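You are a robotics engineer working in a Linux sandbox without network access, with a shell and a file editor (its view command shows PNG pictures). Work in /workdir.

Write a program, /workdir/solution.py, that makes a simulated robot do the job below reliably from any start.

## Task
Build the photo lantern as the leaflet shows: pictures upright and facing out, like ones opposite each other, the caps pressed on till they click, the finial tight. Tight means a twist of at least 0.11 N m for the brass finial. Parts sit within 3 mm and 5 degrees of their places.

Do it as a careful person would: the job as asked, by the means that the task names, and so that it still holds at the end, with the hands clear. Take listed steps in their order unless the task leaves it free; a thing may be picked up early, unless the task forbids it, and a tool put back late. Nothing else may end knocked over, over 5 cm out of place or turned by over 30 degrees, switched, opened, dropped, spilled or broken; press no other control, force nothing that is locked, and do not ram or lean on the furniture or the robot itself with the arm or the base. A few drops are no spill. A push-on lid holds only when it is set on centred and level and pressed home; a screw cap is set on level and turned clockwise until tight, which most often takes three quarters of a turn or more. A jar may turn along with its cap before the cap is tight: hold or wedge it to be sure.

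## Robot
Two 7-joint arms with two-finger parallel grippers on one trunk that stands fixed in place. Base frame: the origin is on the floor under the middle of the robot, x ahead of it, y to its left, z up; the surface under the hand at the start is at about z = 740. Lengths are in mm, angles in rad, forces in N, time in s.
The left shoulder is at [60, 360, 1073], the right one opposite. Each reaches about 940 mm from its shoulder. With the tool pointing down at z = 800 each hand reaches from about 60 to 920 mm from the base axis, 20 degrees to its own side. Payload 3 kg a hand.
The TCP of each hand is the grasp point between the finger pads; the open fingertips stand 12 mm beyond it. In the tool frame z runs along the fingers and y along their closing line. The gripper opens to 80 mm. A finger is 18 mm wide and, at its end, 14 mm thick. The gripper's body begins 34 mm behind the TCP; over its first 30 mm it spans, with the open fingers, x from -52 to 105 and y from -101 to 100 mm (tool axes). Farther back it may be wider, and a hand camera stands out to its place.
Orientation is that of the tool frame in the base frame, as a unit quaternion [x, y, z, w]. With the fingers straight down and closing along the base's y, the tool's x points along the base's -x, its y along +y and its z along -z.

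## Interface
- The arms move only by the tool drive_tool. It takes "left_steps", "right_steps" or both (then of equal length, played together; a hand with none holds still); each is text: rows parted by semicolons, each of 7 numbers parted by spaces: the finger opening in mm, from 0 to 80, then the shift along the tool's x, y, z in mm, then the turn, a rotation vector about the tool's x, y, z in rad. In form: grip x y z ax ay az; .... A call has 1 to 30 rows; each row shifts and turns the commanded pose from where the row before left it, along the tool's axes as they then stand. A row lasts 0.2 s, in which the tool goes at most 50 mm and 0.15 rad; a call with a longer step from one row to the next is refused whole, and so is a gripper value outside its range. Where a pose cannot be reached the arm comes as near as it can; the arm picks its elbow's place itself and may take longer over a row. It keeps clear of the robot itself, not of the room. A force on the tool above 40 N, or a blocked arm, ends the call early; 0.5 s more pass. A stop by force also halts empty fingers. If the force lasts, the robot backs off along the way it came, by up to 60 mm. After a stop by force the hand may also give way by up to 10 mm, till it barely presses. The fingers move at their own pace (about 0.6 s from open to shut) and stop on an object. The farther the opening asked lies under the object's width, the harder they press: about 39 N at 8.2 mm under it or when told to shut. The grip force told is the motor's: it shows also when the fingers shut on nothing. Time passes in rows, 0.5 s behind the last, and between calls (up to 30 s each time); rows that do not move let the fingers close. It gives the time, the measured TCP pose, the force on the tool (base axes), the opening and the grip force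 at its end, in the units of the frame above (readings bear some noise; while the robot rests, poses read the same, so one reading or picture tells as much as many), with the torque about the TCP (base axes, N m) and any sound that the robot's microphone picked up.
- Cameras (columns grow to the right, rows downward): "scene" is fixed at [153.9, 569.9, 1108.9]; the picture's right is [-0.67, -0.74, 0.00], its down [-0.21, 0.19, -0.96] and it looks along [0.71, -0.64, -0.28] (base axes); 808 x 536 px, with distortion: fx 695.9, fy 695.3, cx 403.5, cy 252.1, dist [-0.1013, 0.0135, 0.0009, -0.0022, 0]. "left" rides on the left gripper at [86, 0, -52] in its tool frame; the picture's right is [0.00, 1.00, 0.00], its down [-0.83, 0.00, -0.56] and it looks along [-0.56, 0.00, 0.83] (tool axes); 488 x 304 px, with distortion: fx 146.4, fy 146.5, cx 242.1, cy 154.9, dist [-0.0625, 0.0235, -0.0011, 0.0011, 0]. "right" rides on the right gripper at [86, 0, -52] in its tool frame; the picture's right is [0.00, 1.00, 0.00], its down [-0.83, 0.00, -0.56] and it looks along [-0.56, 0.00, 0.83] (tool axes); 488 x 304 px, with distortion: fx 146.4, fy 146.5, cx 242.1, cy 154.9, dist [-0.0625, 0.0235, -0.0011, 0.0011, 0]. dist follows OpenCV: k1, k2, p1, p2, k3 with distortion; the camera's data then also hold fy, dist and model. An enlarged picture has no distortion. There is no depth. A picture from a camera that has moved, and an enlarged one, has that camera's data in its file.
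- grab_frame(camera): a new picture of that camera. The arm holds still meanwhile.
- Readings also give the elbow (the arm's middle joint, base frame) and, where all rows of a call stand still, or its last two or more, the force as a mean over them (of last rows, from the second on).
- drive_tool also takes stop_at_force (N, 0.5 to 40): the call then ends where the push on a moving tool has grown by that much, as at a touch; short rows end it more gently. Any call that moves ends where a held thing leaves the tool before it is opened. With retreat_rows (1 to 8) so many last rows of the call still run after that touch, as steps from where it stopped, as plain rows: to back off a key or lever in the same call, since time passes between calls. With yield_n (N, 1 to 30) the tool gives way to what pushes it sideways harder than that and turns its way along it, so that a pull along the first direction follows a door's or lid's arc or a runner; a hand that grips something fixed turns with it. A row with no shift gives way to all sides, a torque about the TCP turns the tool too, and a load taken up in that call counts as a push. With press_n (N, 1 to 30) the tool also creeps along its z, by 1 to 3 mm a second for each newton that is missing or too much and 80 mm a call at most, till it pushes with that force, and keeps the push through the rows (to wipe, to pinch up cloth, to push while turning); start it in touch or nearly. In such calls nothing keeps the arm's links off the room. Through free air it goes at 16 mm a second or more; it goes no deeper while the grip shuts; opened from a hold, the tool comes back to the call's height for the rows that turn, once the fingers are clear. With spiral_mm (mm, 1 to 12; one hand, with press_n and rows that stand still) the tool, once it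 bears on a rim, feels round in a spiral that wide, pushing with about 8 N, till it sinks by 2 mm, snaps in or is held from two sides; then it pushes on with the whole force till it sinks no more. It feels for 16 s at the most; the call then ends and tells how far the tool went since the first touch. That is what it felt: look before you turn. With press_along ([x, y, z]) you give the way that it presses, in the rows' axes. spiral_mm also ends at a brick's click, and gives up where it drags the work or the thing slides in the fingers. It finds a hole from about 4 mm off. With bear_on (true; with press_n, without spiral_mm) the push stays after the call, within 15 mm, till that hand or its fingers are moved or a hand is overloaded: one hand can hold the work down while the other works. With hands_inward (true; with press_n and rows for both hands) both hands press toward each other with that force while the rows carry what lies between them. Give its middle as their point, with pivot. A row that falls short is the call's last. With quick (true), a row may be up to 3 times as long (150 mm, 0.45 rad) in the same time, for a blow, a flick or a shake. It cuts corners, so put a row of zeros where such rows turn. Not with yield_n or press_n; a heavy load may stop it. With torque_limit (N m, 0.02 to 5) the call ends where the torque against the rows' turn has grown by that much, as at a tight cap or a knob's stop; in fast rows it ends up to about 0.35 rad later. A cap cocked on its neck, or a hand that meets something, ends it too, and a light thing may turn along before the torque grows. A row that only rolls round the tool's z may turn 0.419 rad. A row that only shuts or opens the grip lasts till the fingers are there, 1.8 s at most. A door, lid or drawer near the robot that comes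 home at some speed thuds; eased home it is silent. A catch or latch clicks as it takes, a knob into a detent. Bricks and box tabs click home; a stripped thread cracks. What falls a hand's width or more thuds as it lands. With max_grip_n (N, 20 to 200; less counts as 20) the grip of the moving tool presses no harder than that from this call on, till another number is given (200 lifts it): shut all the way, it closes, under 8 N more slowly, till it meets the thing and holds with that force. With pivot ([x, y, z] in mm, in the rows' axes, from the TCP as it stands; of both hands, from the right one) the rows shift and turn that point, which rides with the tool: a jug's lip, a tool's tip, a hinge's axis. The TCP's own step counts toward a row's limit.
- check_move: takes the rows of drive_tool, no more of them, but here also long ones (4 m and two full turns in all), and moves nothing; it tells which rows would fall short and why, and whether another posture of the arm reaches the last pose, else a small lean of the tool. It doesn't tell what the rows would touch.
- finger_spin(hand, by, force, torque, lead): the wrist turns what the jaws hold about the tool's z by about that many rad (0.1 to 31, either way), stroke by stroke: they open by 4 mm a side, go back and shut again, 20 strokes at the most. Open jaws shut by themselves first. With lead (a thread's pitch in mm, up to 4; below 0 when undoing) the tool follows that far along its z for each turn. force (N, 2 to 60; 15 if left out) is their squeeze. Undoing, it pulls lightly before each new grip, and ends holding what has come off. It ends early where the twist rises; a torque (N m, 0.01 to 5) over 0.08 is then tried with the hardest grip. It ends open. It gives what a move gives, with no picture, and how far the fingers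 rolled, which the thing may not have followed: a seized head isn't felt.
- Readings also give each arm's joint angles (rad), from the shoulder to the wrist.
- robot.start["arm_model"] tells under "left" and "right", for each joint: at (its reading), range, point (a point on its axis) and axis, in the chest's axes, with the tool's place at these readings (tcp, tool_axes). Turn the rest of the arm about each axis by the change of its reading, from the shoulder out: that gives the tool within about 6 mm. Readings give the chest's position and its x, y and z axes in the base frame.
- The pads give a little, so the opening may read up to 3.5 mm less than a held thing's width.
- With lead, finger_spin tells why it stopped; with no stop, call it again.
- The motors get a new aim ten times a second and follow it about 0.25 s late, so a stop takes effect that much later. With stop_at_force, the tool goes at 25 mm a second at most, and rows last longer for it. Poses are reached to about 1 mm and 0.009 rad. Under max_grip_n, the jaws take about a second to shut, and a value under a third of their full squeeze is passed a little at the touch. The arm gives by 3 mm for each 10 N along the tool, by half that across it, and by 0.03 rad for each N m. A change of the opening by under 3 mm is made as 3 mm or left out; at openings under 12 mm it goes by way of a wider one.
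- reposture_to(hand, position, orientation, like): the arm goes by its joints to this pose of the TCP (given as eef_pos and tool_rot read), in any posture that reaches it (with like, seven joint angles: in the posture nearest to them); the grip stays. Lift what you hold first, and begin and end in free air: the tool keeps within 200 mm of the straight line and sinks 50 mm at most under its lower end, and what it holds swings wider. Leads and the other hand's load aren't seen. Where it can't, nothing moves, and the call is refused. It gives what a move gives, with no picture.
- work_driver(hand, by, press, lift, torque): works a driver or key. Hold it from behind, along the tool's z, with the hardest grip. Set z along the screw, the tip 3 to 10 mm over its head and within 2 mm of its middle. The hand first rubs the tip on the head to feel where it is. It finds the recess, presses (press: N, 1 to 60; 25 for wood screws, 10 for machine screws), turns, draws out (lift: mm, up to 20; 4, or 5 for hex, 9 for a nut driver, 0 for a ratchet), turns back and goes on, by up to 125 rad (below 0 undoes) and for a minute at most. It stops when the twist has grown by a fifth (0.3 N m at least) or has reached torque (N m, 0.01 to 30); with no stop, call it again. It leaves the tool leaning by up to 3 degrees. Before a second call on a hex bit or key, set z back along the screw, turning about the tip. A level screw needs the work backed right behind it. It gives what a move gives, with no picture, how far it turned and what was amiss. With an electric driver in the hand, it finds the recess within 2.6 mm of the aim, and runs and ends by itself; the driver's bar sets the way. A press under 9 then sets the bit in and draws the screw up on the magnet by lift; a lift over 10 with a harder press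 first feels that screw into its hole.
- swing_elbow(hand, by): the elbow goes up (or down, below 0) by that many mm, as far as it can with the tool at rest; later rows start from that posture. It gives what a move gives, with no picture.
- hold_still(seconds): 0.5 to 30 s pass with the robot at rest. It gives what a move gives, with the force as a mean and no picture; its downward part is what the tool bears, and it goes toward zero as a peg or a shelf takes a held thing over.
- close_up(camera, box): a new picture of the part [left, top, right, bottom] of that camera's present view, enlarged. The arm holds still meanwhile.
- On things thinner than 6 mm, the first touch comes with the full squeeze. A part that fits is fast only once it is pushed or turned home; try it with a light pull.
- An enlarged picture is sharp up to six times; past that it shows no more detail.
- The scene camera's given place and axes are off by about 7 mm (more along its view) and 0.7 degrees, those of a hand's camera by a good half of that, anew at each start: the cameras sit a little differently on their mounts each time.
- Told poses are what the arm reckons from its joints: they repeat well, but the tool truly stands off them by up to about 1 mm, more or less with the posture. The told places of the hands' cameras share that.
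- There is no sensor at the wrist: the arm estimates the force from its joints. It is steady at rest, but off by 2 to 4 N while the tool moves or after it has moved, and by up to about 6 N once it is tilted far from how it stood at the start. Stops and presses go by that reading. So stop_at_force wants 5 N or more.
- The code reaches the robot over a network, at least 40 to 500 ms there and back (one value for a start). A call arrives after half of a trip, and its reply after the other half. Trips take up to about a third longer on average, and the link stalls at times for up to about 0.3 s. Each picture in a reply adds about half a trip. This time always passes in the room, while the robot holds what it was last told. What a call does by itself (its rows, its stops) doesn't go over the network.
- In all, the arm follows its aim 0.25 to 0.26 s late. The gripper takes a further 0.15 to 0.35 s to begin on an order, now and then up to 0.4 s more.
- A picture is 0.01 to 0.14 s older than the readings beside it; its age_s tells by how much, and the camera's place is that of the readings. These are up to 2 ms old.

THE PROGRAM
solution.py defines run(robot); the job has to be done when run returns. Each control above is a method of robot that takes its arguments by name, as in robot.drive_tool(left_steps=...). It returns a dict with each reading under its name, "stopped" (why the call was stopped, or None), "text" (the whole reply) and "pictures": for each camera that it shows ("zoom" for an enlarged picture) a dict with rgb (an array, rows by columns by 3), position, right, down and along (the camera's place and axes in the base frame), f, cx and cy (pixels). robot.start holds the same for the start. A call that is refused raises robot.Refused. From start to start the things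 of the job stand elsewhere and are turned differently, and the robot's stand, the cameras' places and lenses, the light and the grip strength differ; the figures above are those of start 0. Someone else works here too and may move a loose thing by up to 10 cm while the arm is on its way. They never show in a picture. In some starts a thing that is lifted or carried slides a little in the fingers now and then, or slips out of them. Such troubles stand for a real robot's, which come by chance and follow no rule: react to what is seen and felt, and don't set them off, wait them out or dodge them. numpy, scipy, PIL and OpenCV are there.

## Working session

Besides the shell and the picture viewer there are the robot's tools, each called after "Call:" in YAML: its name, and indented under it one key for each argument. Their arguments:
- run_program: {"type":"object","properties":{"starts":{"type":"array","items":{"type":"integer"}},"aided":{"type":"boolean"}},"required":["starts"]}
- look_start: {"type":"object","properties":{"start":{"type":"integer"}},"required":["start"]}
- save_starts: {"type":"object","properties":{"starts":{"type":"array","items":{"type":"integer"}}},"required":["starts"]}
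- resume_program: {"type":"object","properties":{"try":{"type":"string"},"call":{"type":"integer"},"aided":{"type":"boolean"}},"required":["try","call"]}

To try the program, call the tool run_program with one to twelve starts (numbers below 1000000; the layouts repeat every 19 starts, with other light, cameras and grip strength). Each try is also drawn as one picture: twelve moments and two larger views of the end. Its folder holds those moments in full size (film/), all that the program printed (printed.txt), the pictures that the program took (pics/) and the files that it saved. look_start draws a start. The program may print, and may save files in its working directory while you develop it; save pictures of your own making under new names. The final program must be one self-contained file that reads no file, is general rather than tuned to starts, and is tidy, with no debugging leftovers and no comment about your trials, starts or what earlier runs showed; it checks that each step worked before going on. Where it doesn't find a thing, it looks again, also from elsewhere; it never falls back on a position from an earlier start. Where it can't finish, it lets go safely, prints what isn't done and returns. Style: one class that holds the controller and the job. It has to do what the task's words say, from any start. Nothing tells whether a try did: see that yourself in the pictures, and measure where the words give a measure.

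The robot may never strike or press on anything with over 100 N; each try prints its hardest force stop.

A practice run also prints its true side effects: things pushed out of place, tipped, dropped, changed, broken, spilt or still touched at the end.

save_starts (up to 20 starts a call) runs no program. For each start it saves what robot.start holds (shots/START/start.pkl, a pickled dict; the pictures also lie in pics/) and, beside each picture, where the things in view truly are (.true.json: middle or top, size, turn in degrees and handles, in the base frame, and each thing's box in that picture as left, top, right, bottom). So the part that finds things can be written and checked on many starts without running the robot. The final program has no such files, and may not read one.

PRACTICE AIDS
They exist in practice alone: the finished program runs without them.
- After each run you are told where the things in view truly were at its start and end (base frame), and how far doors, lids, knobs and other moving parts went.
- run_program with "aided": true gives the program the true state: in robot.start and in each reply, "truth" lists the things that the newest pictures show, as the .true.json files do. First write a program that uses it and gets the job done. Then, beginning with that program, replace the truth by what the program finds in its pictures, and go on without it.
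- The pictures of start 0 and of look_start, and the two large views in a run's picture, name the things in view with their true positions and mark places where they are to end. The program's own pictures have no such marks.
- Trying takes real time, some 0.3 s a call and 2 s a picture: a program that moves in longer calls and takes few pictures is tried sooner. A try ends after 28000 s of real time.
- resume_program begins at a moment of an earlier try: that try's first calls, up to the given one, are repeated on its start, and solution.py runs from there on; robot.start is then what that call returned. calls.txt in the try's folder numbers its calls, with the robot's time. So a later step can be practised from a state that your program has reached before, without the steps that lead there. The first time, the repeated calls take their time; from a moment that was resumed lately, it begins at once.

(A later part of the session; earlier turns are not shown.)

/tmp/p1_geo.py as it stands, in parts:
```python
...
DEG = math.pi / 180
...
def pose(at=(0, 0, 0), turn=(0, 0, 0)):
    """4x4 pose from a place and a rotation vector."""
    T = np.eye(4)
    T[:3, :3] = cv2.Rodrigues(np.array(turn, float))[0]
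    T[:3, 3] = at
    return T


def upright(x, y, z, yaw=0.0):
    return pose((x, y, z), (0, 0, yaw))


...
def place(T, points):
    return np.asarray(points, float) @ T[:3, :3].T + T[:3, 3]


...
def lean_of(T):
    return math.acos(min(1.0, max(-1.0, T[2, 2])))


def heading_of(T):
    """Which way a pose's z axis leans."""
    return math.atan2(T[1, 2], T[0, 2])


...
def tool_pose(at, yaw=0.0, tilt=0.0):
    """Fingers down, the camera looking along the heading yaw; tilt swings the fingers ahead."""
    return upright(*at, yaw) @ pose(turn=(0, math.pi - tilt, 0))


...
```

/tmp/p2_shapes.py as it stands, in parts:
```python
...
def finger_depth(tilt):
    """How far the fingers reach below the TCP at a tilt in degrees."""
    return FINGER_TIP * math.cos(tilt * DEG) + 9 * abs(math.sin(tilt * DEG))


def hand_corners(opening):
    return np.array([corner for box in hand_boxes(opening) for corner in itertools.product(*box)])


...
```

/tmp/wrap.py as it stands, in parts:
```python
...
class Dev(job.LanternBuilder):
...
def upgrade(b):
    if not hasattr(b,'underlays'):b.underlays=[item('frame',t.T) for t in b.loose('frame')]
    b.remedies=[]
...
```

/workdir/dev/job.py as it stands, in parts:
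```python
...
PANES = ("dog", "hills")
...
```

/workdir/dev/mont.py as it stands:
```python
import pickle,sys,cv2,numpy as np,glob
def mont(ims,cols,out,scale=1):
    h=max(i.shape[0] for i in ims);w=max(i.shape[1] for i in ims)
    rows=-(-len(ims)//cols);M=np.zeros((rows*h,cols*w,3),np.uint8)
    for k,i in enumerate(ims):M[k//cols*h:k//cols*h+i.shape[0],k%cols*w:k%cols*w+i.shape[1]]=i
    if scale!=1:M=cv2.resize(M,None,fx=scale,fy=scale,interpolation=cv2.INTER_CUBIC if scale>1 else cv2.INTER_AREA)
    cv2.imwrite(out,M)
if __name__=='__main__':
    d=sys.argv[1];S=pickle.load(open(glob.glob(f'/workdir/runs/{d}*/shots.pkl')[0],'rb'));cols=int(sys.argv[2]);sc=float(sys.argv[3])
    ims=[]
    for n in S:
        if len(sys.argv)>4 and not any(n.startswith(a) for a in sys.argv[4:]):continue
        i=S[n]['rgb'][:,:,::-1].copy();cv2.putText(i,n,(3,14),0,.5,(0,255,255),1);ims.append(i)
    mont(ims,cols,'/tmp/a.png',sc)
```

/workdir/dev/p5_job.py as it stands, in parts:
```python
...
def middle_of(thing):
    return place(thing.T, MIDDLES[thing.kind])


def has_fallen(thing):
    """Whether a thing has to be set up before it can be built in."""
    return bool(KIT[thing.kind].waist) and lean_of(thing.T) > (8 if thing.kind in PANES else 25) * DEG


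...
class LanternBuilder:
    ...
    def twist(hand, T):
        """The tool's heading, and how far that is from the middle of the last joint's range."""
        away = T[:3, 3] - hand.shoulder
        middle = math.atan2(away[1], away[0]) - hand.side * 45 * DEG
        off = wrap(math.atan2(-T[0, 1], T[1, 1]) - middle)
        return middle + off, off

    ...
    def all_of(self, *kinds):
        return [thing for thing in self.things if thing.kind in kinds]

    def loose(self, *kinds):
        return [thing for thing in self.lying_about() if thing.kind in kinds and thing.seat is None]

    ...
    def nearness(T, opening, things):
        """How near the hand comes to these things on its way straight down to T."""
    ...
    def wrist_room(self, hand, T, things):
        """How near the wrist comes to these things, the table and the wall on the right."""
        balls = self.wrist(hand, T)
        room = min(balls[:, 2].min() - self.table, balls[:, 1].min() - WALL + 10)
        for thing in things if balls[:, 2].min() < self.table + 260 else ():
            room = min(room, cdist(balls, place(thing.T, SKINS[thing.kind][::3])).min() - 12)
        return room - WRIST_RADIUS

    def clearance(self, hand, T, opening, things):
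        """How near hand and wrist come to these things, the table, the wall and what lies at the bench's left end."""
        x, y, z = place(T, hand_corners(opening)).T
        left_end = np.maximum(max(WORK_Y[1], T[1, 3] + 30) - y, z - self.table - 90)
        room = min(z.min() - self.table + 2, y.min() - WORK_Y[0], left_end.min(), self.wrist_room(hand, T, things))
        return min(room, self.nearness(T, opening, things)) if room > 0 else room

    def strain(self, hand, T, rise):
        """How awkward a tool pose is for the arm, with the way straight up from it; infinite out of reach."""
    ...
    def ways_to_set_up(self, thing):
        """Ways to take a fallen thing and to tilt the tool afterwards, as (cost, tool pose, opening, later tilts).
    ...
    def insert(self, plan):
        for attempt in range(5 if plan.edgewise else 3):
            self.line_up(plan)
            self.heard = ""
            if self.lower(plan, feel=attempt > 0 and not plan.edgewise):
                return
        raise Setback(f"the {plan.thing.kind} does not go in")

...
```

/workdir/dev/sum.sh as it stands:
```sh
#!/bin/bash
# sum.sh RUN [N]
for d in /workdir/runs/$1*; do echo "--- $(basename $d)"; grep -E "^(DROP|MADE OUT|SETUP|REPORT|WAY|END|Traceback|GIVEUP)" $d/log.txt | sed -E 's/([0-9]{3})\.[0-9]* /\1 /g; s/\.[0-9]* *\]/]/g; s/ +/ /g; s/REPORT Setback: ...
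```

View /tmp/a.png

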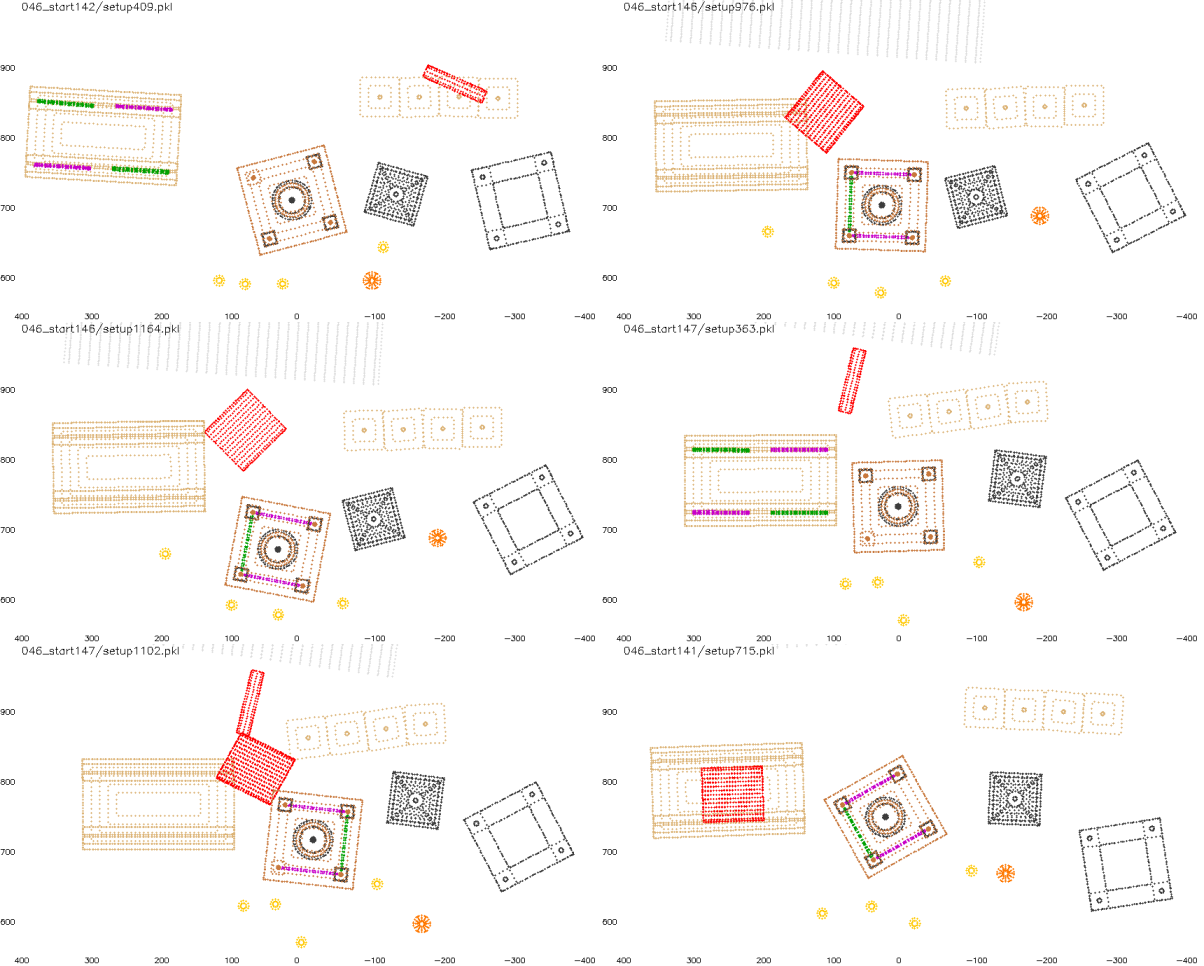

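```bash
cd /workdir/dev; grep -n "def hand_boxes" -A42 p2_shapes.py; grep -n "def tool_pose" -A8 p1_geo.py; grep -n "def finger_depth" -A5 p*.py | head; sed -n 1,70p p2_shapes.py | grep -n -i "rack\|board" -A3; cat > /tmp/t5.py <<'E'
import sys;sys.path.insert(0,'/workdir/dev')
from wrap import *
def load(f):
    class L:
        n=0
        def log(s,*a):print('   ',*a,flush=True)
    b=Dev.__new__(Dev);vars(b).update(pickle.load(open(f'/workdir/runs/{f}.pkl','rb')));b.robot=L();upgrade(b);b.failed=[];return b
if __name__=='__main__':
  for f in sys.argv[1:]:
    b=load(f);t=[t for t in b.loose(*PANES) if has_fallen(t)][0];others=[o for o in b.things if o is not t]
    print(f,middle_of(t),heading_of(t.T)/DEG,lean_of(t.T)/DEG)
    R=[]
    for hand, face, end, height, tilt in itertools.product(b.hands, (1, -1), (1, -1), (76, 60, 43, 26, 10), range(-50, 26, 5)):
        on_face = pose((1.2 * face, 0, height), (0, face * math.pi / 2, 0)) @ upright(0, 0, 0, (face * end > 0) * math.pi)
        T=t.T@on_face @ tool_pose((0, 0, finger_depth(tilt)), 0, tilt * DEG)
        st=b.strain(hand,T,30)
        if st<math.inf:
            near=min(((b.nearness(T,84,[o]),o.kind) for o in others));R.append((b.clearance(hand,T,84,others),st,hand.name,end,height,tilt,round(b.twist(hand,T)[0]/DEG),near,b.wrist_room(hand,T,others),place(T,hand_corners(84))[:,2].min()-b.table))
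    for r in sorted(R,key=lambda r:-r[0])[:4]:print('  ',r)
E
python3 /tmp/t5.py 046_start146/setup976 046_start146/setup1164 046_start147/setup1102 046_start141/setup715 | sed -E 's/np.float64//g; s/([0-9]\.[0-9])[0-9]+/\1/g'
```

```text
47:def hand_boxes(opening):
48-    """The hand in the tool frame as boxes of x, y and z spans; the first four are the fingers."""
49-    w = opening / 2
50-    fingers = [((-x, x), sorted((s * (w + near), s * (w + far))), z) for s in (1, -1)
51-               for x, near, far, z in ((9, 0, 14.5, (-6, FINGER_TIP)), (10.5, 7, 26, (-34, -6)))]
52-    return np.array(fingers + [((-21, 21), (-102, 102), (-60, -34)), ((-31, 31), (-102, 102), (-105, -60)),
53-                               ((-53, -25), (-30, 30), (-97, -52)), ((25, 80), (-6, 6), (-105, -66)),
54-                               ((72, 108), (-15, 15), (-90, -46)), ((-48, 48), (-48, 48), (-260, -105))], float)
55-
56-
57-def finger_depth(tilt):
58-    """How far the fingers reach below the TCP at a tilt in degrees."""
59-    return FINGER_TIP * math.cos(tilt * DEG) + 9 * abs(math.sin(tilt * DEG))
60-
61-
62-def hand_corners(opening):
63-    return np.array([corner for box in hand_boxes(opening) for corner in itertools.product(*box)])
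64-
65-
66-def hand_shape(opening, own_view):
67-    """What of a hand can hide things from its own camera, or from another one."""
68-    return [block(*box) for box in hand_boxes(opening)[:4 if own_view else None]]
69-
70-
71-def finger_marks(opening):
72-    """The two faces of each dark finger pad that a hand's camera sees, with their clear edges."""
73-    parts = []
74-    for s in (1, -1):
75-        def at(x, y, z):
76-            return x, s * (opening / 2 + y), z
77-        front = block((8.75, 8.8), sorted((s * opening / 2, s * (opening / 2 + 9.45))), (-6.3, 9.2), DARK)
78-        front.lines = [(at(8.8, 9.45, -4.5), at(8.8, 9.45, 8)), (at(8.8, 2, 9.2), at(8.8, 8, 9.2))]
79-        back = block((-8.1, 8.8), sorted((s * opening / 2, s * (opening / 2 + 8.1))), (-6.3, -6.25), DARK)
80-        back.lines = [(at(7, 8.1, -6.3), at(-7, 8.1, -6.3)), (at(-8.1, 1.5, -6.3), at(-8.1, 7, -6.3))]
81-        parts += [front, back]
82-    return parts
83-
84-
85-def skin(shape):
86-    """Points all over a shape's surface, for clearance checks."""
87-    points = [edge_points(part, np.array([0.0, 0.0, 1e4]), 4.0)[0] for part in shape]
88-    for part in shape:
89-        for planes, (x, y, r, k) in zip(np.array(part.planes, float), part.cones):
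82:def tool_pose(at, yaw=0.0, tilt=0.0):
83-    """Fingers down, the camera looking along the heading yaw; tilt swings the fingers ahead."""
84-    return upright(*at, yaw) @ pose(turn=(0, math.pi - tilt, 0))
85-
86-
87-# ---------------------------------------------------------------- solids and their edges
88-
89-DARK, PALE, WARM, PLAIN = (-1, 0, 0), (1, 0, 0), (0, 1, 0), (0, 0, 0)
90-
p2_shapes.py:57:def finger_depth(tilt):
p2_shapes.py-58-    """How far the fingers reach below the TCP at a tilt in degrees."""
p2_shapes.py-59-    return FINGER_TIP * math.cos(tilt * DEG) + 9 * abs(math.sin(tilt * DEG))
p2_shapes.py-60-
p2_shapes.py-61-
p2_shapes.py-62-def hand_corners(opening):
33:    "rack": [block((-64.5, 64.5), (-108, 108), (-8, 0), WARM, True),
34-             *[block(sorted((x + 1.6 * s, x + 12 * s)), (-108, 108), (0, GROOVE), edges=True)
35-               for x in (-45, 45) for s in (1, -1)]],
36:    "board": [block((-28, 28), (-28, 28), (-12, 0)), loft([(0, 2.5), (20, 2.5)], PLAIN)],
37-    "leaflet": [block((0, 2), (-225, 225), (0, 300))],
38-}
39-SHAPES["dog"] = SHAPES["hills"] = SHAPES["pane"]
046_start146/setup976 [840.0 112.2  755.1] -38.7 99.6
   ((-1.6), 1.7, 'left', 1, 26, 25, -41, (-22.1, 'post'), (-1.6), (9.6))
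   ((-5.7), 1.7, 'left', 1, 43, 25, -41, (-21.0, 'post'), (-5.7), (6.7))
   ((-5.8), 3.0, 'left', 1, 60, 25, -41, (-11.5, 'dog'), (-5.8), (3.9))
   (-13.5, 4.9, 'left', 1, 43, 15, -41, (-13.5, 'dog'), (15.5), (7.1))
046_start146/setup1164 [845.2  79.4 740.2] -45.3 89.9
   (-2.1, 3.4, 'left', 1, 43, 20, -45, (-2.1, 'post'), (7.9), (2.4))
   ((-2.4), 4.5, 'left', 1, 60, 25, -45, (-0.1, 'rack'), (-2.4), (2.4))
   (-2.4, 5.3, 'left', 1, 26, 10, -45, (-2.4, 'post'), (18.8), (2.3))
   (-7.6, 2.1, 'left', 1, 43, 25, -45, (-7.6, 'post'), (6.0), (2.4))
046_start147/setup1102 [821.7  64.7 763.0] -116.5 83.5
046_start141/setup715 [785.3  243.1 757.0] -88.1 90.0
   (-5.7, 2.5, 'left', 1, 76, 15, -88, (-5.7, 'rack'), (104.0), (6.1))
   (-5.7, 4.5, 'left', -1, 76, -15, 92, (-5.7, 'rack'), (104.0), (6.1))
   (-5.7, 2.6, 'left', 1, 60, 10, -88, (-5.7, 'rack'), (102.0), (6.1))
   (-5.7, 2.3, 'left', 1, 60, 15, -88, (-5.7, 'rack'), (112.7), (6.1))
```

```bash
cd /workdir/dev; cat > /tmp/t6.py <<'E'
import sys;sys.path.insert(0,'/tmp')
from t5 import *
for f in sys.argv[1:]:
    b=load(f);t=[t for t in b.loose(*STEPS) if has_fallen(t)][0];others=[o for o in b.things if o is not t]
    print(f,middle_of(t),heading_of(t.T)/DEG,lean_of(t.T)/DEG,[o.T[:3,3].round() for o in b.all_of('board')])
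    R=[]
    for (cost,T,op,later),hand in itertools.product(b.ways_to_set_up(t),b.hands):
        st=b.strain(hand,T,30)
        if st<math.inf:
            near=min(((b.nearness(T,op,[o]),o.kind) for o in b.things));R.append((b.clearance(hand,T,op,b.things),st,cost,hand.name,op,round(math.asin(-T[2,0])/DEG),round(b.twist(hand,T)[0]/DEG),near,b.wrist_room(hand,T,others),place(T,hand_corners(op))[:,2].min()-b.table))
    for r in sorted(R,key=lambda r:-r[0])[:4]:print('  ',r)
E
python3 /tmp/t6.py 046_start142/setup409 046_start142/setup449 046_start142/setup492 046_start147/setup363 | sed -E 's/np.float64//g; s/([0-9]\.[0-9])[0-9]+/\1/g'; grep -E "STOCK|====|REPORT" /workdir/runs/046_start151/log.txt | head -14 | cut -c1-520
```

```text
046_start142/setup409 [ 879.9 -219.8  760.8] -113.9 89.8 [array([ 859., -281.,  752.]), array([ 861., -169.,  752.]), array([ 862., -226.,  752.]), array([ 861., -113.,  752.])]
   (0.0, 4.1, 0.2, 'right', (32.2), 20, 66, (0.0, 'board'), (67.7), (12.6))
   (0.0, 3.0, 0.3, 'right', (32.2), 25, 66, (0.0, 'board'), (65.1), (12.6))
   (0.0, 4.5, 40.5, 'right', (30.2), 30, 66, (0.0, 'board'), (75.4), (12.6))
   (0.0, 4.5, 42.5, 'right', (24.2), 30, 66, (0.0, 'board'), (75.4), (12.6))
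046_start142/setup449 [ 889.0 -208.6  760.5] -107.4 89.8 [array([ 859., -281.,  752.]), array([ 861., -169.,  752.]), array([ 862., -226.,  752.]), array([ 861., -113.,  752.])]
   ((-14.9), 5.3, 1.2, 'right', (32.2), 45, 73, (-7.2, 'board'), (43.6), (-16.9))
   ((-14.9), 5.3, 4.7, 'right', (25.2), 45, 73, (-6.7, 'board'), (43.6), (-16.9))
   ((-24.4), 5.2, 1.5, 'right', (32.2), 50, 73, (-7.2, 'board'), (31.8), (-26.4))
   ((-24.4), 5.2, 5.0, 'right', (25.2), 50, 73, (-6.7, 'board'), (31.8), (-26.4))
046_start142/setup492 [ 919.0 -212.9   748.8 ] -88.5 89.8 [array([ 859., -281.,  752.]), array([ 861., -169.,  752.]), array([ 862., -226.,  752.]), array([ 861., -113.,  752.])]
046_start147/setup363 [915.8  72.6 749.3] 166.6 89.8 [array([ 886., -178.,  752.]), array([872., -66., 752.]), array([ 879., -121.,  752.]), array([866., -10., 752.])]
   ((-38.4), 5.0, 1.0, 'left', (32.2), 40, -13, (-12.3, 'rack'), (-38.4), (-18.0))
   ((-38.4), 5.0, 4.5, 'left', (25.2), 40, -13, (-12.3, 'rack'), (-38.4), (-18.0))
   ((-38.4), 6.0, 1.0, 'left', (32.2), -40, -193, (-13.9, 'dog'), (-38.4), (1.5))
   ((-38.4), 6.0, 4.5, 'left', (25.2), -40, -193, (-13.9, 'dog'), (-38.4), (1.5))
STOCK base(731,38,740,3|0.00) leaflet(972,-18,740,4|0.00) frame(770,-305,748,-7|1.88) roof(759,-102,740,-7|1.62) tube(635,256,740,-0|1.51) light(634,167,740,0|1.90) dog(760,326,748,-13|1.54) dog(822,197,748,-14|1.36) hills(851,306,748,-14|1.80) hills(734,218,748,-13|1.58) post(894,-204,752,0|2.18) post(881,-36,752,5|2.17) post(889,-148,752,6|2.16) post(885,-92,752,4|2.03) finial(675,-131,740,0|0.93) cap(629,-114,740,0|0.97) cap(635,29,740,-0|0.97) cap(691,-73,740,0|0.96) cap(629,112,740,-0|0.96) rack(793,262,748,-1
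==== light call 86 real 88 cpu 12
==== tube call 125 real 145 cpu 17
==== post call 163 real 207 cpu 21
REPORT Setback: the post has slipped out. | call 179
STOCK base(731,38,740,3|0.00) leaflet(972,-18,740,4|0.00) tube(731,38,765,-72|1.51) light(731,38,765,-87|1.90) post(779,-4,760,93|2.03) frame(770,-305,748,-7|1.86) roof(760,-102,740,-7|1.63) dog(762,326,748,-14|1.62) dog(823,197,748,-14|1.60) hills(849,306,748,-15|1.84) hills(736,217,748,-14|1.71) post(881,-37,752,5|2.19) post(890,-149,752,6|2.18) post(894,-205,752,1|2.14) finial(676,-131,740,0|0.94) cap(630,-114,740,0|0.97) cap(636,28,740,-0|0.97) cap(692,-74,740,0|0.97) cap(630,112,740,-0|0.96) rack(793,262,748,-
==== post call 201 real 254 cpu 27
REPORT Setback: the post is not in the lantern. | call 208
STOCK base(730,38,740,3|0.00) leaflet(972,-18,740,4|0.00) tube(730,38,765,-72|1.51) light(730,38,765,-87|1.90) frame(770,-304,748,-7|1.83) roof(759,-102,740,-7|1.62) dog(823,197,748,-14|1.66) dog(761,326,748,-14|1.60) hills(849,306,748,-15|1.85) hills(736,217,748,-14|1.66) post(893,-204,752,1|2.15) post(889,-148,752,6|2.15) post(880,-37,752,5|2.14) finial(675,-131,740,0|0.93) cap(629,-113,740,0|0.97) cap(636,29,740,-0|0.96) cap(691,-73,740,-0|0.96) cap(630,112,740,-0|0.96) rack(793,261,748,-13|0.00)
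==== post call 229 real 289 cpu 35
==== post call 388 real 612 cpu 118
==== post call 429 real 670 cpu 122
==== post call 473 real 740 cpu 125
REPORT Setback: the post is not where it was. | call 477
```

```bash
cd /workdir/dev; sed -n 1,210p p1_geo.py | grep -v '^$'; sed -n 1,46p p2_shapes.py | grep -v '^$'; sed -n 93,122p p2_shapes.py | grep -v '^$'
```

```text
"""Builds the photo lantern of the leaflet with two arms and three cameras."""
import contextlib
import functools
import itertools
import math
import operator
from types import SimpleNamespace as Record
import cv2
import numpy as np
from scipy import ndimage
from scipy.optimize import least_squares, linear_sum_assignment
from scipy.spatial import KDTree
from scipy.spatial.distance import cdist
from scipy.spatial.transform import Rotation
UP = np.array([0.0, 0.0, 1.0])
DEG = math.pi / 180
# ---------------------------------------------------------------- poses
def pose(at=(0, 0, 0), turn=(0, 0, 0)):
    """4x4 pose from a place and a rotation vector."""
    T = np.eye(4)
    T[:3, :3] = cv2.Rodrigues(np.array(turn, float))[0]
    T[:3, 3] = at
    return T
def upright(x, y, z, yaw=0.0):
    return pose((x, y, z), (0, 0, yaw))
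def inv(T):
    U = np.eye(4)
    U[:3, :3] = T[:3, :3].T
    U[:3, 3] = -T[:3, :3].T @ T[:3, 3]
    return U
def place(T, points):
    return np.asarray(points, float) @ T[:3, :3].T + T[:3, 3]
def raised(T, height):
    return pose((0, 0, height)) @ T
def turn_of(T):
    return Rotation.from_matrix(T[:3, :3]).as_rotvec()
def yaw_of(T):
    return math.atan2(T[1, 0], T[0, 0])
def lean_of(T):
    return math.acos(min(1.0, max(-1.0, T[2, 2])))
def heading_of(T):
    """Which way a pose's z axis leans."""
    return math.atan2(T[1, 2], T[0, 2])
def gap(A, B):
    """Distance and angle between two poses."""
    D = inv(A) @ B
    return float(np.linalg.norm(D[:3, 3])), float(np.linalg.norm(turn_of(D)))
def wrap(angle, period=2 * math.pi):
    return (angle + period / 2) % period - period / 2
def unit(v):
    v = np.asarray(v, float)
    return v / np.maximum(np.linalg.norm(v, axis=-1, keepdims=True), 1e-9)
def tool_pose(at, yaw=0.0, tilt=0.0):
    """Fingers down, the camera looking along the heading yaw; tilt swings the fingers ahead."""
    return upright(*at, yaw) @ pose(turn=(0, math.pi - tilt, 0))
# ---------------------------------------------------------------- solids and their edges
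DARK, PALE, WARM, PLAIN = (-1, 0, 0), (1, 0, 0), (0, 1, 0), (0, 0, 0)
def loft(profile, tone, square=False, at=(0, 0), depth=None, solid=True, rims=None, sides=None):
    """A round or square body from its (z, half width) profile, with the edges a camera sees.
    rims and sides pick the profile's corners and stretches that show as edges (all by default).
    """
    part = Record(planes=[], cones=[], lines=[], rings=[], walls=[], tone=np.array(tone, np.float32))
    x, y = at
    def corners(z, r):
        return [(x + a * r, y + b * (depth or r), z) for a, b in ((1, 1), (-1, 1), (-1, -1), (1, -1))]
    for i, (z, r) in enumerate(profile):
        if rims is None or i in rims:
            if square:
                c = corners(z, r)
                part.lines += zip(c, c[1:] + c[:1])
            else:
                part.rings.append((x, y, z, r))
    for i, ((z0, r0), (z1, r1)) in enumerate(zip(profile, profile[1:])):
        if z1 <= z0:
            continue
        if sides is None or i in sides:
            if square:
                part.lines += zip(corners(z0, r0), corners(z1, r1))
            else:
                part.walls.append((x, y, z0, r0, z1, r1))
        if solid:
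            k = (r1 - r0) / (z1 - z0)
            r = r0 - k * z0
            ky, ry = (0, depth) if depth else (k, r)
            part.planes.append([(0, 0, -1, -z0), (0, 0, 1, z1), (1, 0, -k, r + x), (-1, 0, -k, r - x),
                                (0, 1, -ky, ry + y), (0, -1, -ky, ry - y)])
            part.cones.append((x, y, 1e3, 0) if square else (x, y, r, k))
    return part
def block(x, y, z, tone=PLAIN, edges=False):
    """A box given by its three spans."""
    shown = None if edges else ()
    return loft([(h, (x[1] - x[0]) / 2) for h in z], tone, True, (sum(x) / 2, sum(y) / 2),
                (y[1] - y[0]) / 2, rims=shown, sides=shown)
def merge(*parts):
    """One part, of the first one's tone."""
    whole = loft([], parts[0].tone)
    for key in ("planes", "cones", "lines", "rings", "walls"):
        setattr(whole, key, [item for part in parts for item in getattr(part, key)])
    return whole
def blocked(parts, eye, points, margin=0.0, reach=1.0):
    """Whether the rays from eye through points meet the parts before reach (1: at the point)."""
    planes = np.array([p for part in parts for p in part.planes], float).reshape(-1, 6, 4)
    cones = np.array([c for part in parts for c in part.cones], float).reshape(-1, 4)
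    ray = points - eye
    room = planes[..., 3] - margin - planes[..., :3] @ eye
    rate = (ray @ planes[..., :3].reshape(-1, 3).T).reshape(len(ray), -1, 6)
    t = room / np.where(np.abs(rate) < 1e-9, 1e-9, rate)
    enter = np.maximum(np.where(rate <= -1e-9, t, 0).max(axis=2), 0)
    leave = np.minimum(np.where(rate > -1e-9, t, reach).min(axis=2), reach)
    off = eye[:2] - cones[:, :2]
    radius = cones[:, 2] - margin + cones[:, 3] * eye[2]
    grow = ray[:, 2:] * cones[:, 3]
    a = (ray[:, :2] ** 2).sum(axis=1)[:, None] - grow ** 2
    b = ray[:, :2] @ off.T - grow * radius
    c = (off ** 2).sum(axis=1) - radius ** 2
    middle = np.clip(-b / np.where(np.abs(a) < 1e-9, 1e-9, a), enter, np.maximum(enter, leave))
    least = np.min([(a * s + 2 * b) * s + c for s in (enter, middle, leave)], axis=0)
    return ((enter < leave) & (least < 0)).any(axis=1)
def edge_points(part, eye, step):
    """Points and directions along a part's edges and along its round walls' outlines."""
    lines = list(part.lines)
    for x, y, z0, r0, z1, r1 in part.walls:
        away = math.hypot(eye[0] - x, eye[1] - y)
        ratio = (r0 + (r1 - r0) * (eye[2] - z0) / (z1 - z0)) / max(away, 1e-6)
        if abs(ratio) < 1:
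            for sign in (1, -1):
                a = math.atan2(eye[1] - y, eye[0] - x) + sign * math.acos(ratio)
                lines.append([(x + r * math.cos(a), y + r * math.sin(a), z) for z, r in ((z0, r0), (z1, r1))])
    points, ways = [np.zeros((0, 3))], [np.zeros((0, 3))]
    for a, b in np.array(lines, float).reshape(-1, 2, 3):
        n = max(1, int(np.linalg.norm(b - a) / step))
        points.append(a + np.outer((np.arange(n) + 0.5) / n, b - a))
        ways.append(np.tile(unit(b - a), (n, 1)))
    for x, y, z, r in part.rings:
        a = np.linspace(0, 2 * math.pi, max(12, int(2 * math.pi * r / step)), endpoint=False)
        points.append(np.c_[x + r * np.cos(a), y + r * np.sin(a), np.full(len(a), z)])
        ways.append(np.c_[-np.sin(a), np.cos(a), np.zeros(len(a))])
    return np.vstack(points), np.vstack(ways)
def outline(shape, eye, step):
    """A shape's edge points seen from eye, their directions, and the colour step expected across each."""
    found = []
    for part in shape:
        points, ways = edge_points(part, eye, step)
        sight = unit(points - eye)
        across = np.cross(sight, ways)
        keep = np.linalg.norm(across, axis=1) > 0.25
        keep &= ~blocked(shape, eye, points - 0.4 * sight, 0.12) if keep.any() else keep
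        points, ways, across = points[keep], ways[keep], unit(across[keep])
        if not len(points):
            continue
        side = np.zeros(len(points))
        keep = np.ones(len(points), bool)
        if part.planes:
            plus, minus, far_plus, far_minus = (blocked([part], eye, points + d * across, reach=9.0)
                                                for d in (0.15, -0.15, 1.2, -1.2))
            side = plus * 1.0 - minus
            keep = (side != 0) | (far_plus & far_minus)
        found.append((points[keep], ways[keep], side[keep, None] * part.tone))
    if not found:
        return np.zeros((0, 3)), np.zeros((0, 3)), np.zeros((0, 3))
    return tuple(np.vstack(column) for column in zip(*found))
# ---------------------------------------------------------------- the kit and the hands (mm)
ROD = 45.0
CORNERS = [(ROD, ROD), (ROD, -ROD), (-ROD, ROD), (-ROD, -ROD)]
DECK, POCKET_FLOOR, ROD_TOP = 24.0, 20.0, 128.0
POST_TOP = POCKET_FLOOR + 92
FRAME_TOP = POST_TOP + 8
NECK_TOP = FRAME_TOP + 38
CAP_TOP, GROOVE = 15.2, 14.0
SHAPES = {
    "base": [merge(loft([(2, 64), (DECK, 64)], WARM, True, rims=[1]),
                   *[loft([(DECK, 9.75)], WARM, True, at) for at in CORNERS]),
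             merge(loft([(DECK, 23.9), (31.3, 23.9)], DARK), loft([(31.3, 19.75)], DARK)),
             *[loft([(DECK, 2.5), (ROD_TOP - 1.5, 2.5), (ROD_TOP, 1.5)], PLAIN, at=at, rims=[2], sides=[0])
               for at in CORNERS]],
    "light": [loft([(1.5, 18.9), (22.4, 18.55)], PALE, rims=[1]), loft([(1.5, 18.7)], PLAIN),
              loft([(22.5, 2), (28.5, 3.7), (39.5, 0.6)], PLAIN, rims=[], sides=[1])],
    "tube": [merge(loft([(0, 28), (70, 28)], PALE), loft([(70, 24.9)], PALE))],
    "post": [loft([(0, 8.3), (3, 9.1), (89, 9.1), (92, 8.3)], DARK, True, rims=[0, 3])],
    "pane": [block((-1.2, 1.2), (-39.4, 39.4), (0, 86), edges=True)],
    "frame": [merge(*[block(x, y, (0, 8), WARM) for wide, bar in [((-58, 58), (33, 58)), ((-58, 58), (-58, -33))]
                      for x, y in ((wide, bar), (bar, wide))],
                    loft([(0, 58), (8, 58)], WARM, True, solid=False), loft([(8, 33), (0, 33)], WARM, True),
                    *[loft([(8, 3.05)], WARM, at=at) for at in CORNERS])],
    "cap": [loft([(0, 7.4), (12.2, 7.4), (CAP_TOP, 4)], PLAIN)],
    "roof": [merge(loft([(0, 30.5), (2, 32), (7, 32), (7, 36.5), (10.2, 36.5), (30, 11)], DARK, True,
                        rims=[0, 3, 4], sides=[3, 4]),
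                   loft([(30, 10.8), (45.2, 10.8)], DARK, rims=[1])),
             loft([(45.2, 2.9), (53.2, 2.9)], PLAIN, rims=[])],
    "finial": [loft([(0, 12), (10.2, 12), (10.2, 9.3), (13.3, 4), (19.2, 7.3), (26.3, 3.7)], PLAIN,
                    rims=[0, 1, 5], sides=[0, 4])],
    "rack": [block((-64.5, 64.5), (-108, 108), (-8, 0), WARM, True),
             *[block(sorted((x + 1.6 * s, x + 12 * s)), (-108, 108), (0, GROOVE), edges=True)
               for x in (-45, 45) for s in (1, -1)]],
    "board": [block((-28, 28), (-28, 28), (-12, 0)), loft([(0, 2.5), (20, 2.5)], PLAIN)],
    "leaflet": [block((0, 2), (-225, 225), (0, 300))],
}
SHAPES["dog"] = SHAPES["hills"] = SHAPES["pane"]
LEAFLET_LEAN = 0.45
CAMERA_MOUNT = pose((86, 0, -52))
CAMERA_MOUNT[:3, :3] = Rotation.from_matrix([[0, -0.8268, -0.5625], [1, 0, 0], [0, -0.5625, 0.8268]]).as_matrix()
FINGER_TIP = 11.5
                if r < 1e3:
                    layers = [loft([(z, r + k * z)], PLAIN, at=(x, y))]
                else:
                    halves = planes[[2, 4], 3] - (x, y) - planes[[2, 4], 2] * z
                    insets = np.arange(0, max(halves.min() - 8, 1) if z == z1 else 1, 12)
                    layers = [loft([(z, halves[0] - inset)], PLAIN, True, (x, y), halves[1] - inset) for inset in insets]
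                points += [edge_points(layer, None, step + 2)[0] for layer in layers]
    return np.vstack(points)
SKINS = {kind: skin(shape) for kind, shape in SHAPES.items()}
MIDDLES = {kind: (points.min(axis=0) + points.max(axis=0)) / 2 for kind, points in SKINS.items()}
def resting(kind, lean):
    """The pose of a thing that rests at this lean, with its middle over the origin."""
    T = pose(turn=(0, lean * DEG, 0))
    return pose((*-place(T, MIDDLES[kind])[:2], -place(T, SKINS[kind])[:, 2].min(initial=0))) @ T
def box_distance(boxes, points, way):
    """Least distance from boxes to points that pass by them along a way; below zero inside one."""
    spans, points = boxes.transpose(1, 2, 0)[..., None].astype(np.float32), points.T.astype(np.float32)
    ahead = np.maximum(spans[2] - points[2], 0)
    outside = [np.abs(at + ahead * float(rate) - (low + high) / 2) - (high - low) / 2
               for at, rate, (low, high) in zip(points, way / way[2], spans)]
    worst = float(functools.reduce(np.maximum, outside).min(initial=math.inf))
    return worst if worst < 0 else math.sqrt(sum(np.maximum(d, 0) ** 2 for d in outside).min(initial=math.inf))
```

```bash
cd /workdir/dev; cat lk.py; ./sum.sh 046_start141 60 | grep -A22 "DROP hills" | cut -c1-120; ls /workdir/runs/046_start141/look*|xargs -n1 basename | tr '\n' ' '
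```

```text
import sys;sys.path.insert(0,'/workdir/dev')
from wrap import *
from mont import mont
class B(job.LanternBuilder):
    def __init__(s):s.hands=[]
ims=[];cols=3
for a in sys.argv[1:]:
  for f in sorted(glob.glob(f'/workdir/runs/{a}.pkl')):
    g,at,views,things,table,*more=pickle.load(open(f,'rb'));b=B();b.things=[t for t in things if t.kind in SHAPES];b.table=table
    if isinstance(g,str):g=item(g,upright(*at[:2],table+8*(g in PANES)))
    kind=g.kind
    if more:b.greys,b.handled=more
    t0=time.time();t=(b.make_out_pane if kind in PANES else b.make_out)(g,views);cols=max(cols,len(views))
    print(f[14:-4],kind,at[:2].round(),t and f'{t.kind} {middle_of(t).round()} face {-t.T[:3,0]} lean {lean_of(t.T)/DEG:.0f} head {math.atan2(t.T[1,2],t.T[0,2])/DEG:.0f} sup {b.locate(t,views,1,.02,lean=.01,unseen=50)[1]:.2f}',f'{time.time()-t0:.0f}s',flush=True)
    ims.append([draw(v,[(b.sight(v,t,[]),t.T)] if t else [],f[14:-4]) for v in views])
ims=[i for r in ims for i in r+[r[0]*0]*(cols-len(r))]
mont(ims,cols if len(ims)<21 else 2*cols,'/tmp/a.png',.6 if len(ims)<21 else .4)
DROP hills 8 of 16
the hills has slipped out. #614
SAW hills at [798 258 740] #666 hills [785 243 757] lean 90 head -88 sup 0.83 fit94
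SETUP none hills
SETUP push hills left at [790 174 768] yaw -60 tilt 10 by [-0.66 19.99 0]
SAW hills at [784 263 757] #755 hills [781 255 756] lean 90 head -88 sup 0.81 fit102
SETUP none hills
SETUP push hills left at [806 321 762 ] yaw -0 tilt 0 by [-30.33 -79.41 0]
SAW hills at [751 176 756] #796 hills [774 175 758] lean 90 head -88 sup 0.80 fit103
SETUP none hills
SETUP push hills left at [711 230 776] yaw -15 tilt -10 by [ 14.57 -13.7 0]
SAW hills at [789 161 758] #836 hills [791 165 756] lean 90 head -87 sup 0.81 fit104
SETUP none hills
WAY post [ -7.81 -44.32 0]
SAW hills at [791 165 756] #880 hills [791 165 756] lean 90 head 93 sup 0.80 fit107
SETUP none hills
SETUP push hills left at [794 230 763] yaw 15 tilt 10 by [ 0.95 -19.98 0]
SAW hills at [792 145 756] #922 hills [792 144 757] lean 90 head 93 sup 0.80 fit108
SETUP hills left cost 42.2 yaw -87 tilt 24 at [797 111 772] > yaw 60 tilt 25 at [656 308 756] lean 90 None
the fingers missed the hills. #932
SAW hills at [792 144 756] #968 hills [787 141 757] lean 79 head 92 sup 0.79 fit111
SETUP none hills
WAY post [ -4.34 -24.62 0]
look1019.pkl look1061.pkl look1102.pkl look1143.pkl look1176.pkl look1239.pkl look1278.pkl look130.pkl look1349.pkl look1399.pkl look1413.pkl look1445.pkl look360.pkl look551.pkl look666.pkl look755.pkl look796.pkl look836.pkl look880.pkl look922.pkl look968.pkl 
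```

```bash
cd /workdir/dev; python3 lk.py 046_start141/look666 046_start141/look922
```

```text
046_start141/look666 hills [798. 258.] hills [785. 243. 757.] face [-0.22 -0.01 -0.98] lean 90 head -88 sup 0.80 2s
046_start141/look922 hills [792. 146.] hills [793. 144. 757.] face [-0.22 -0.01 -0.98] lean 90 head 93 sup 0.79 2s
```

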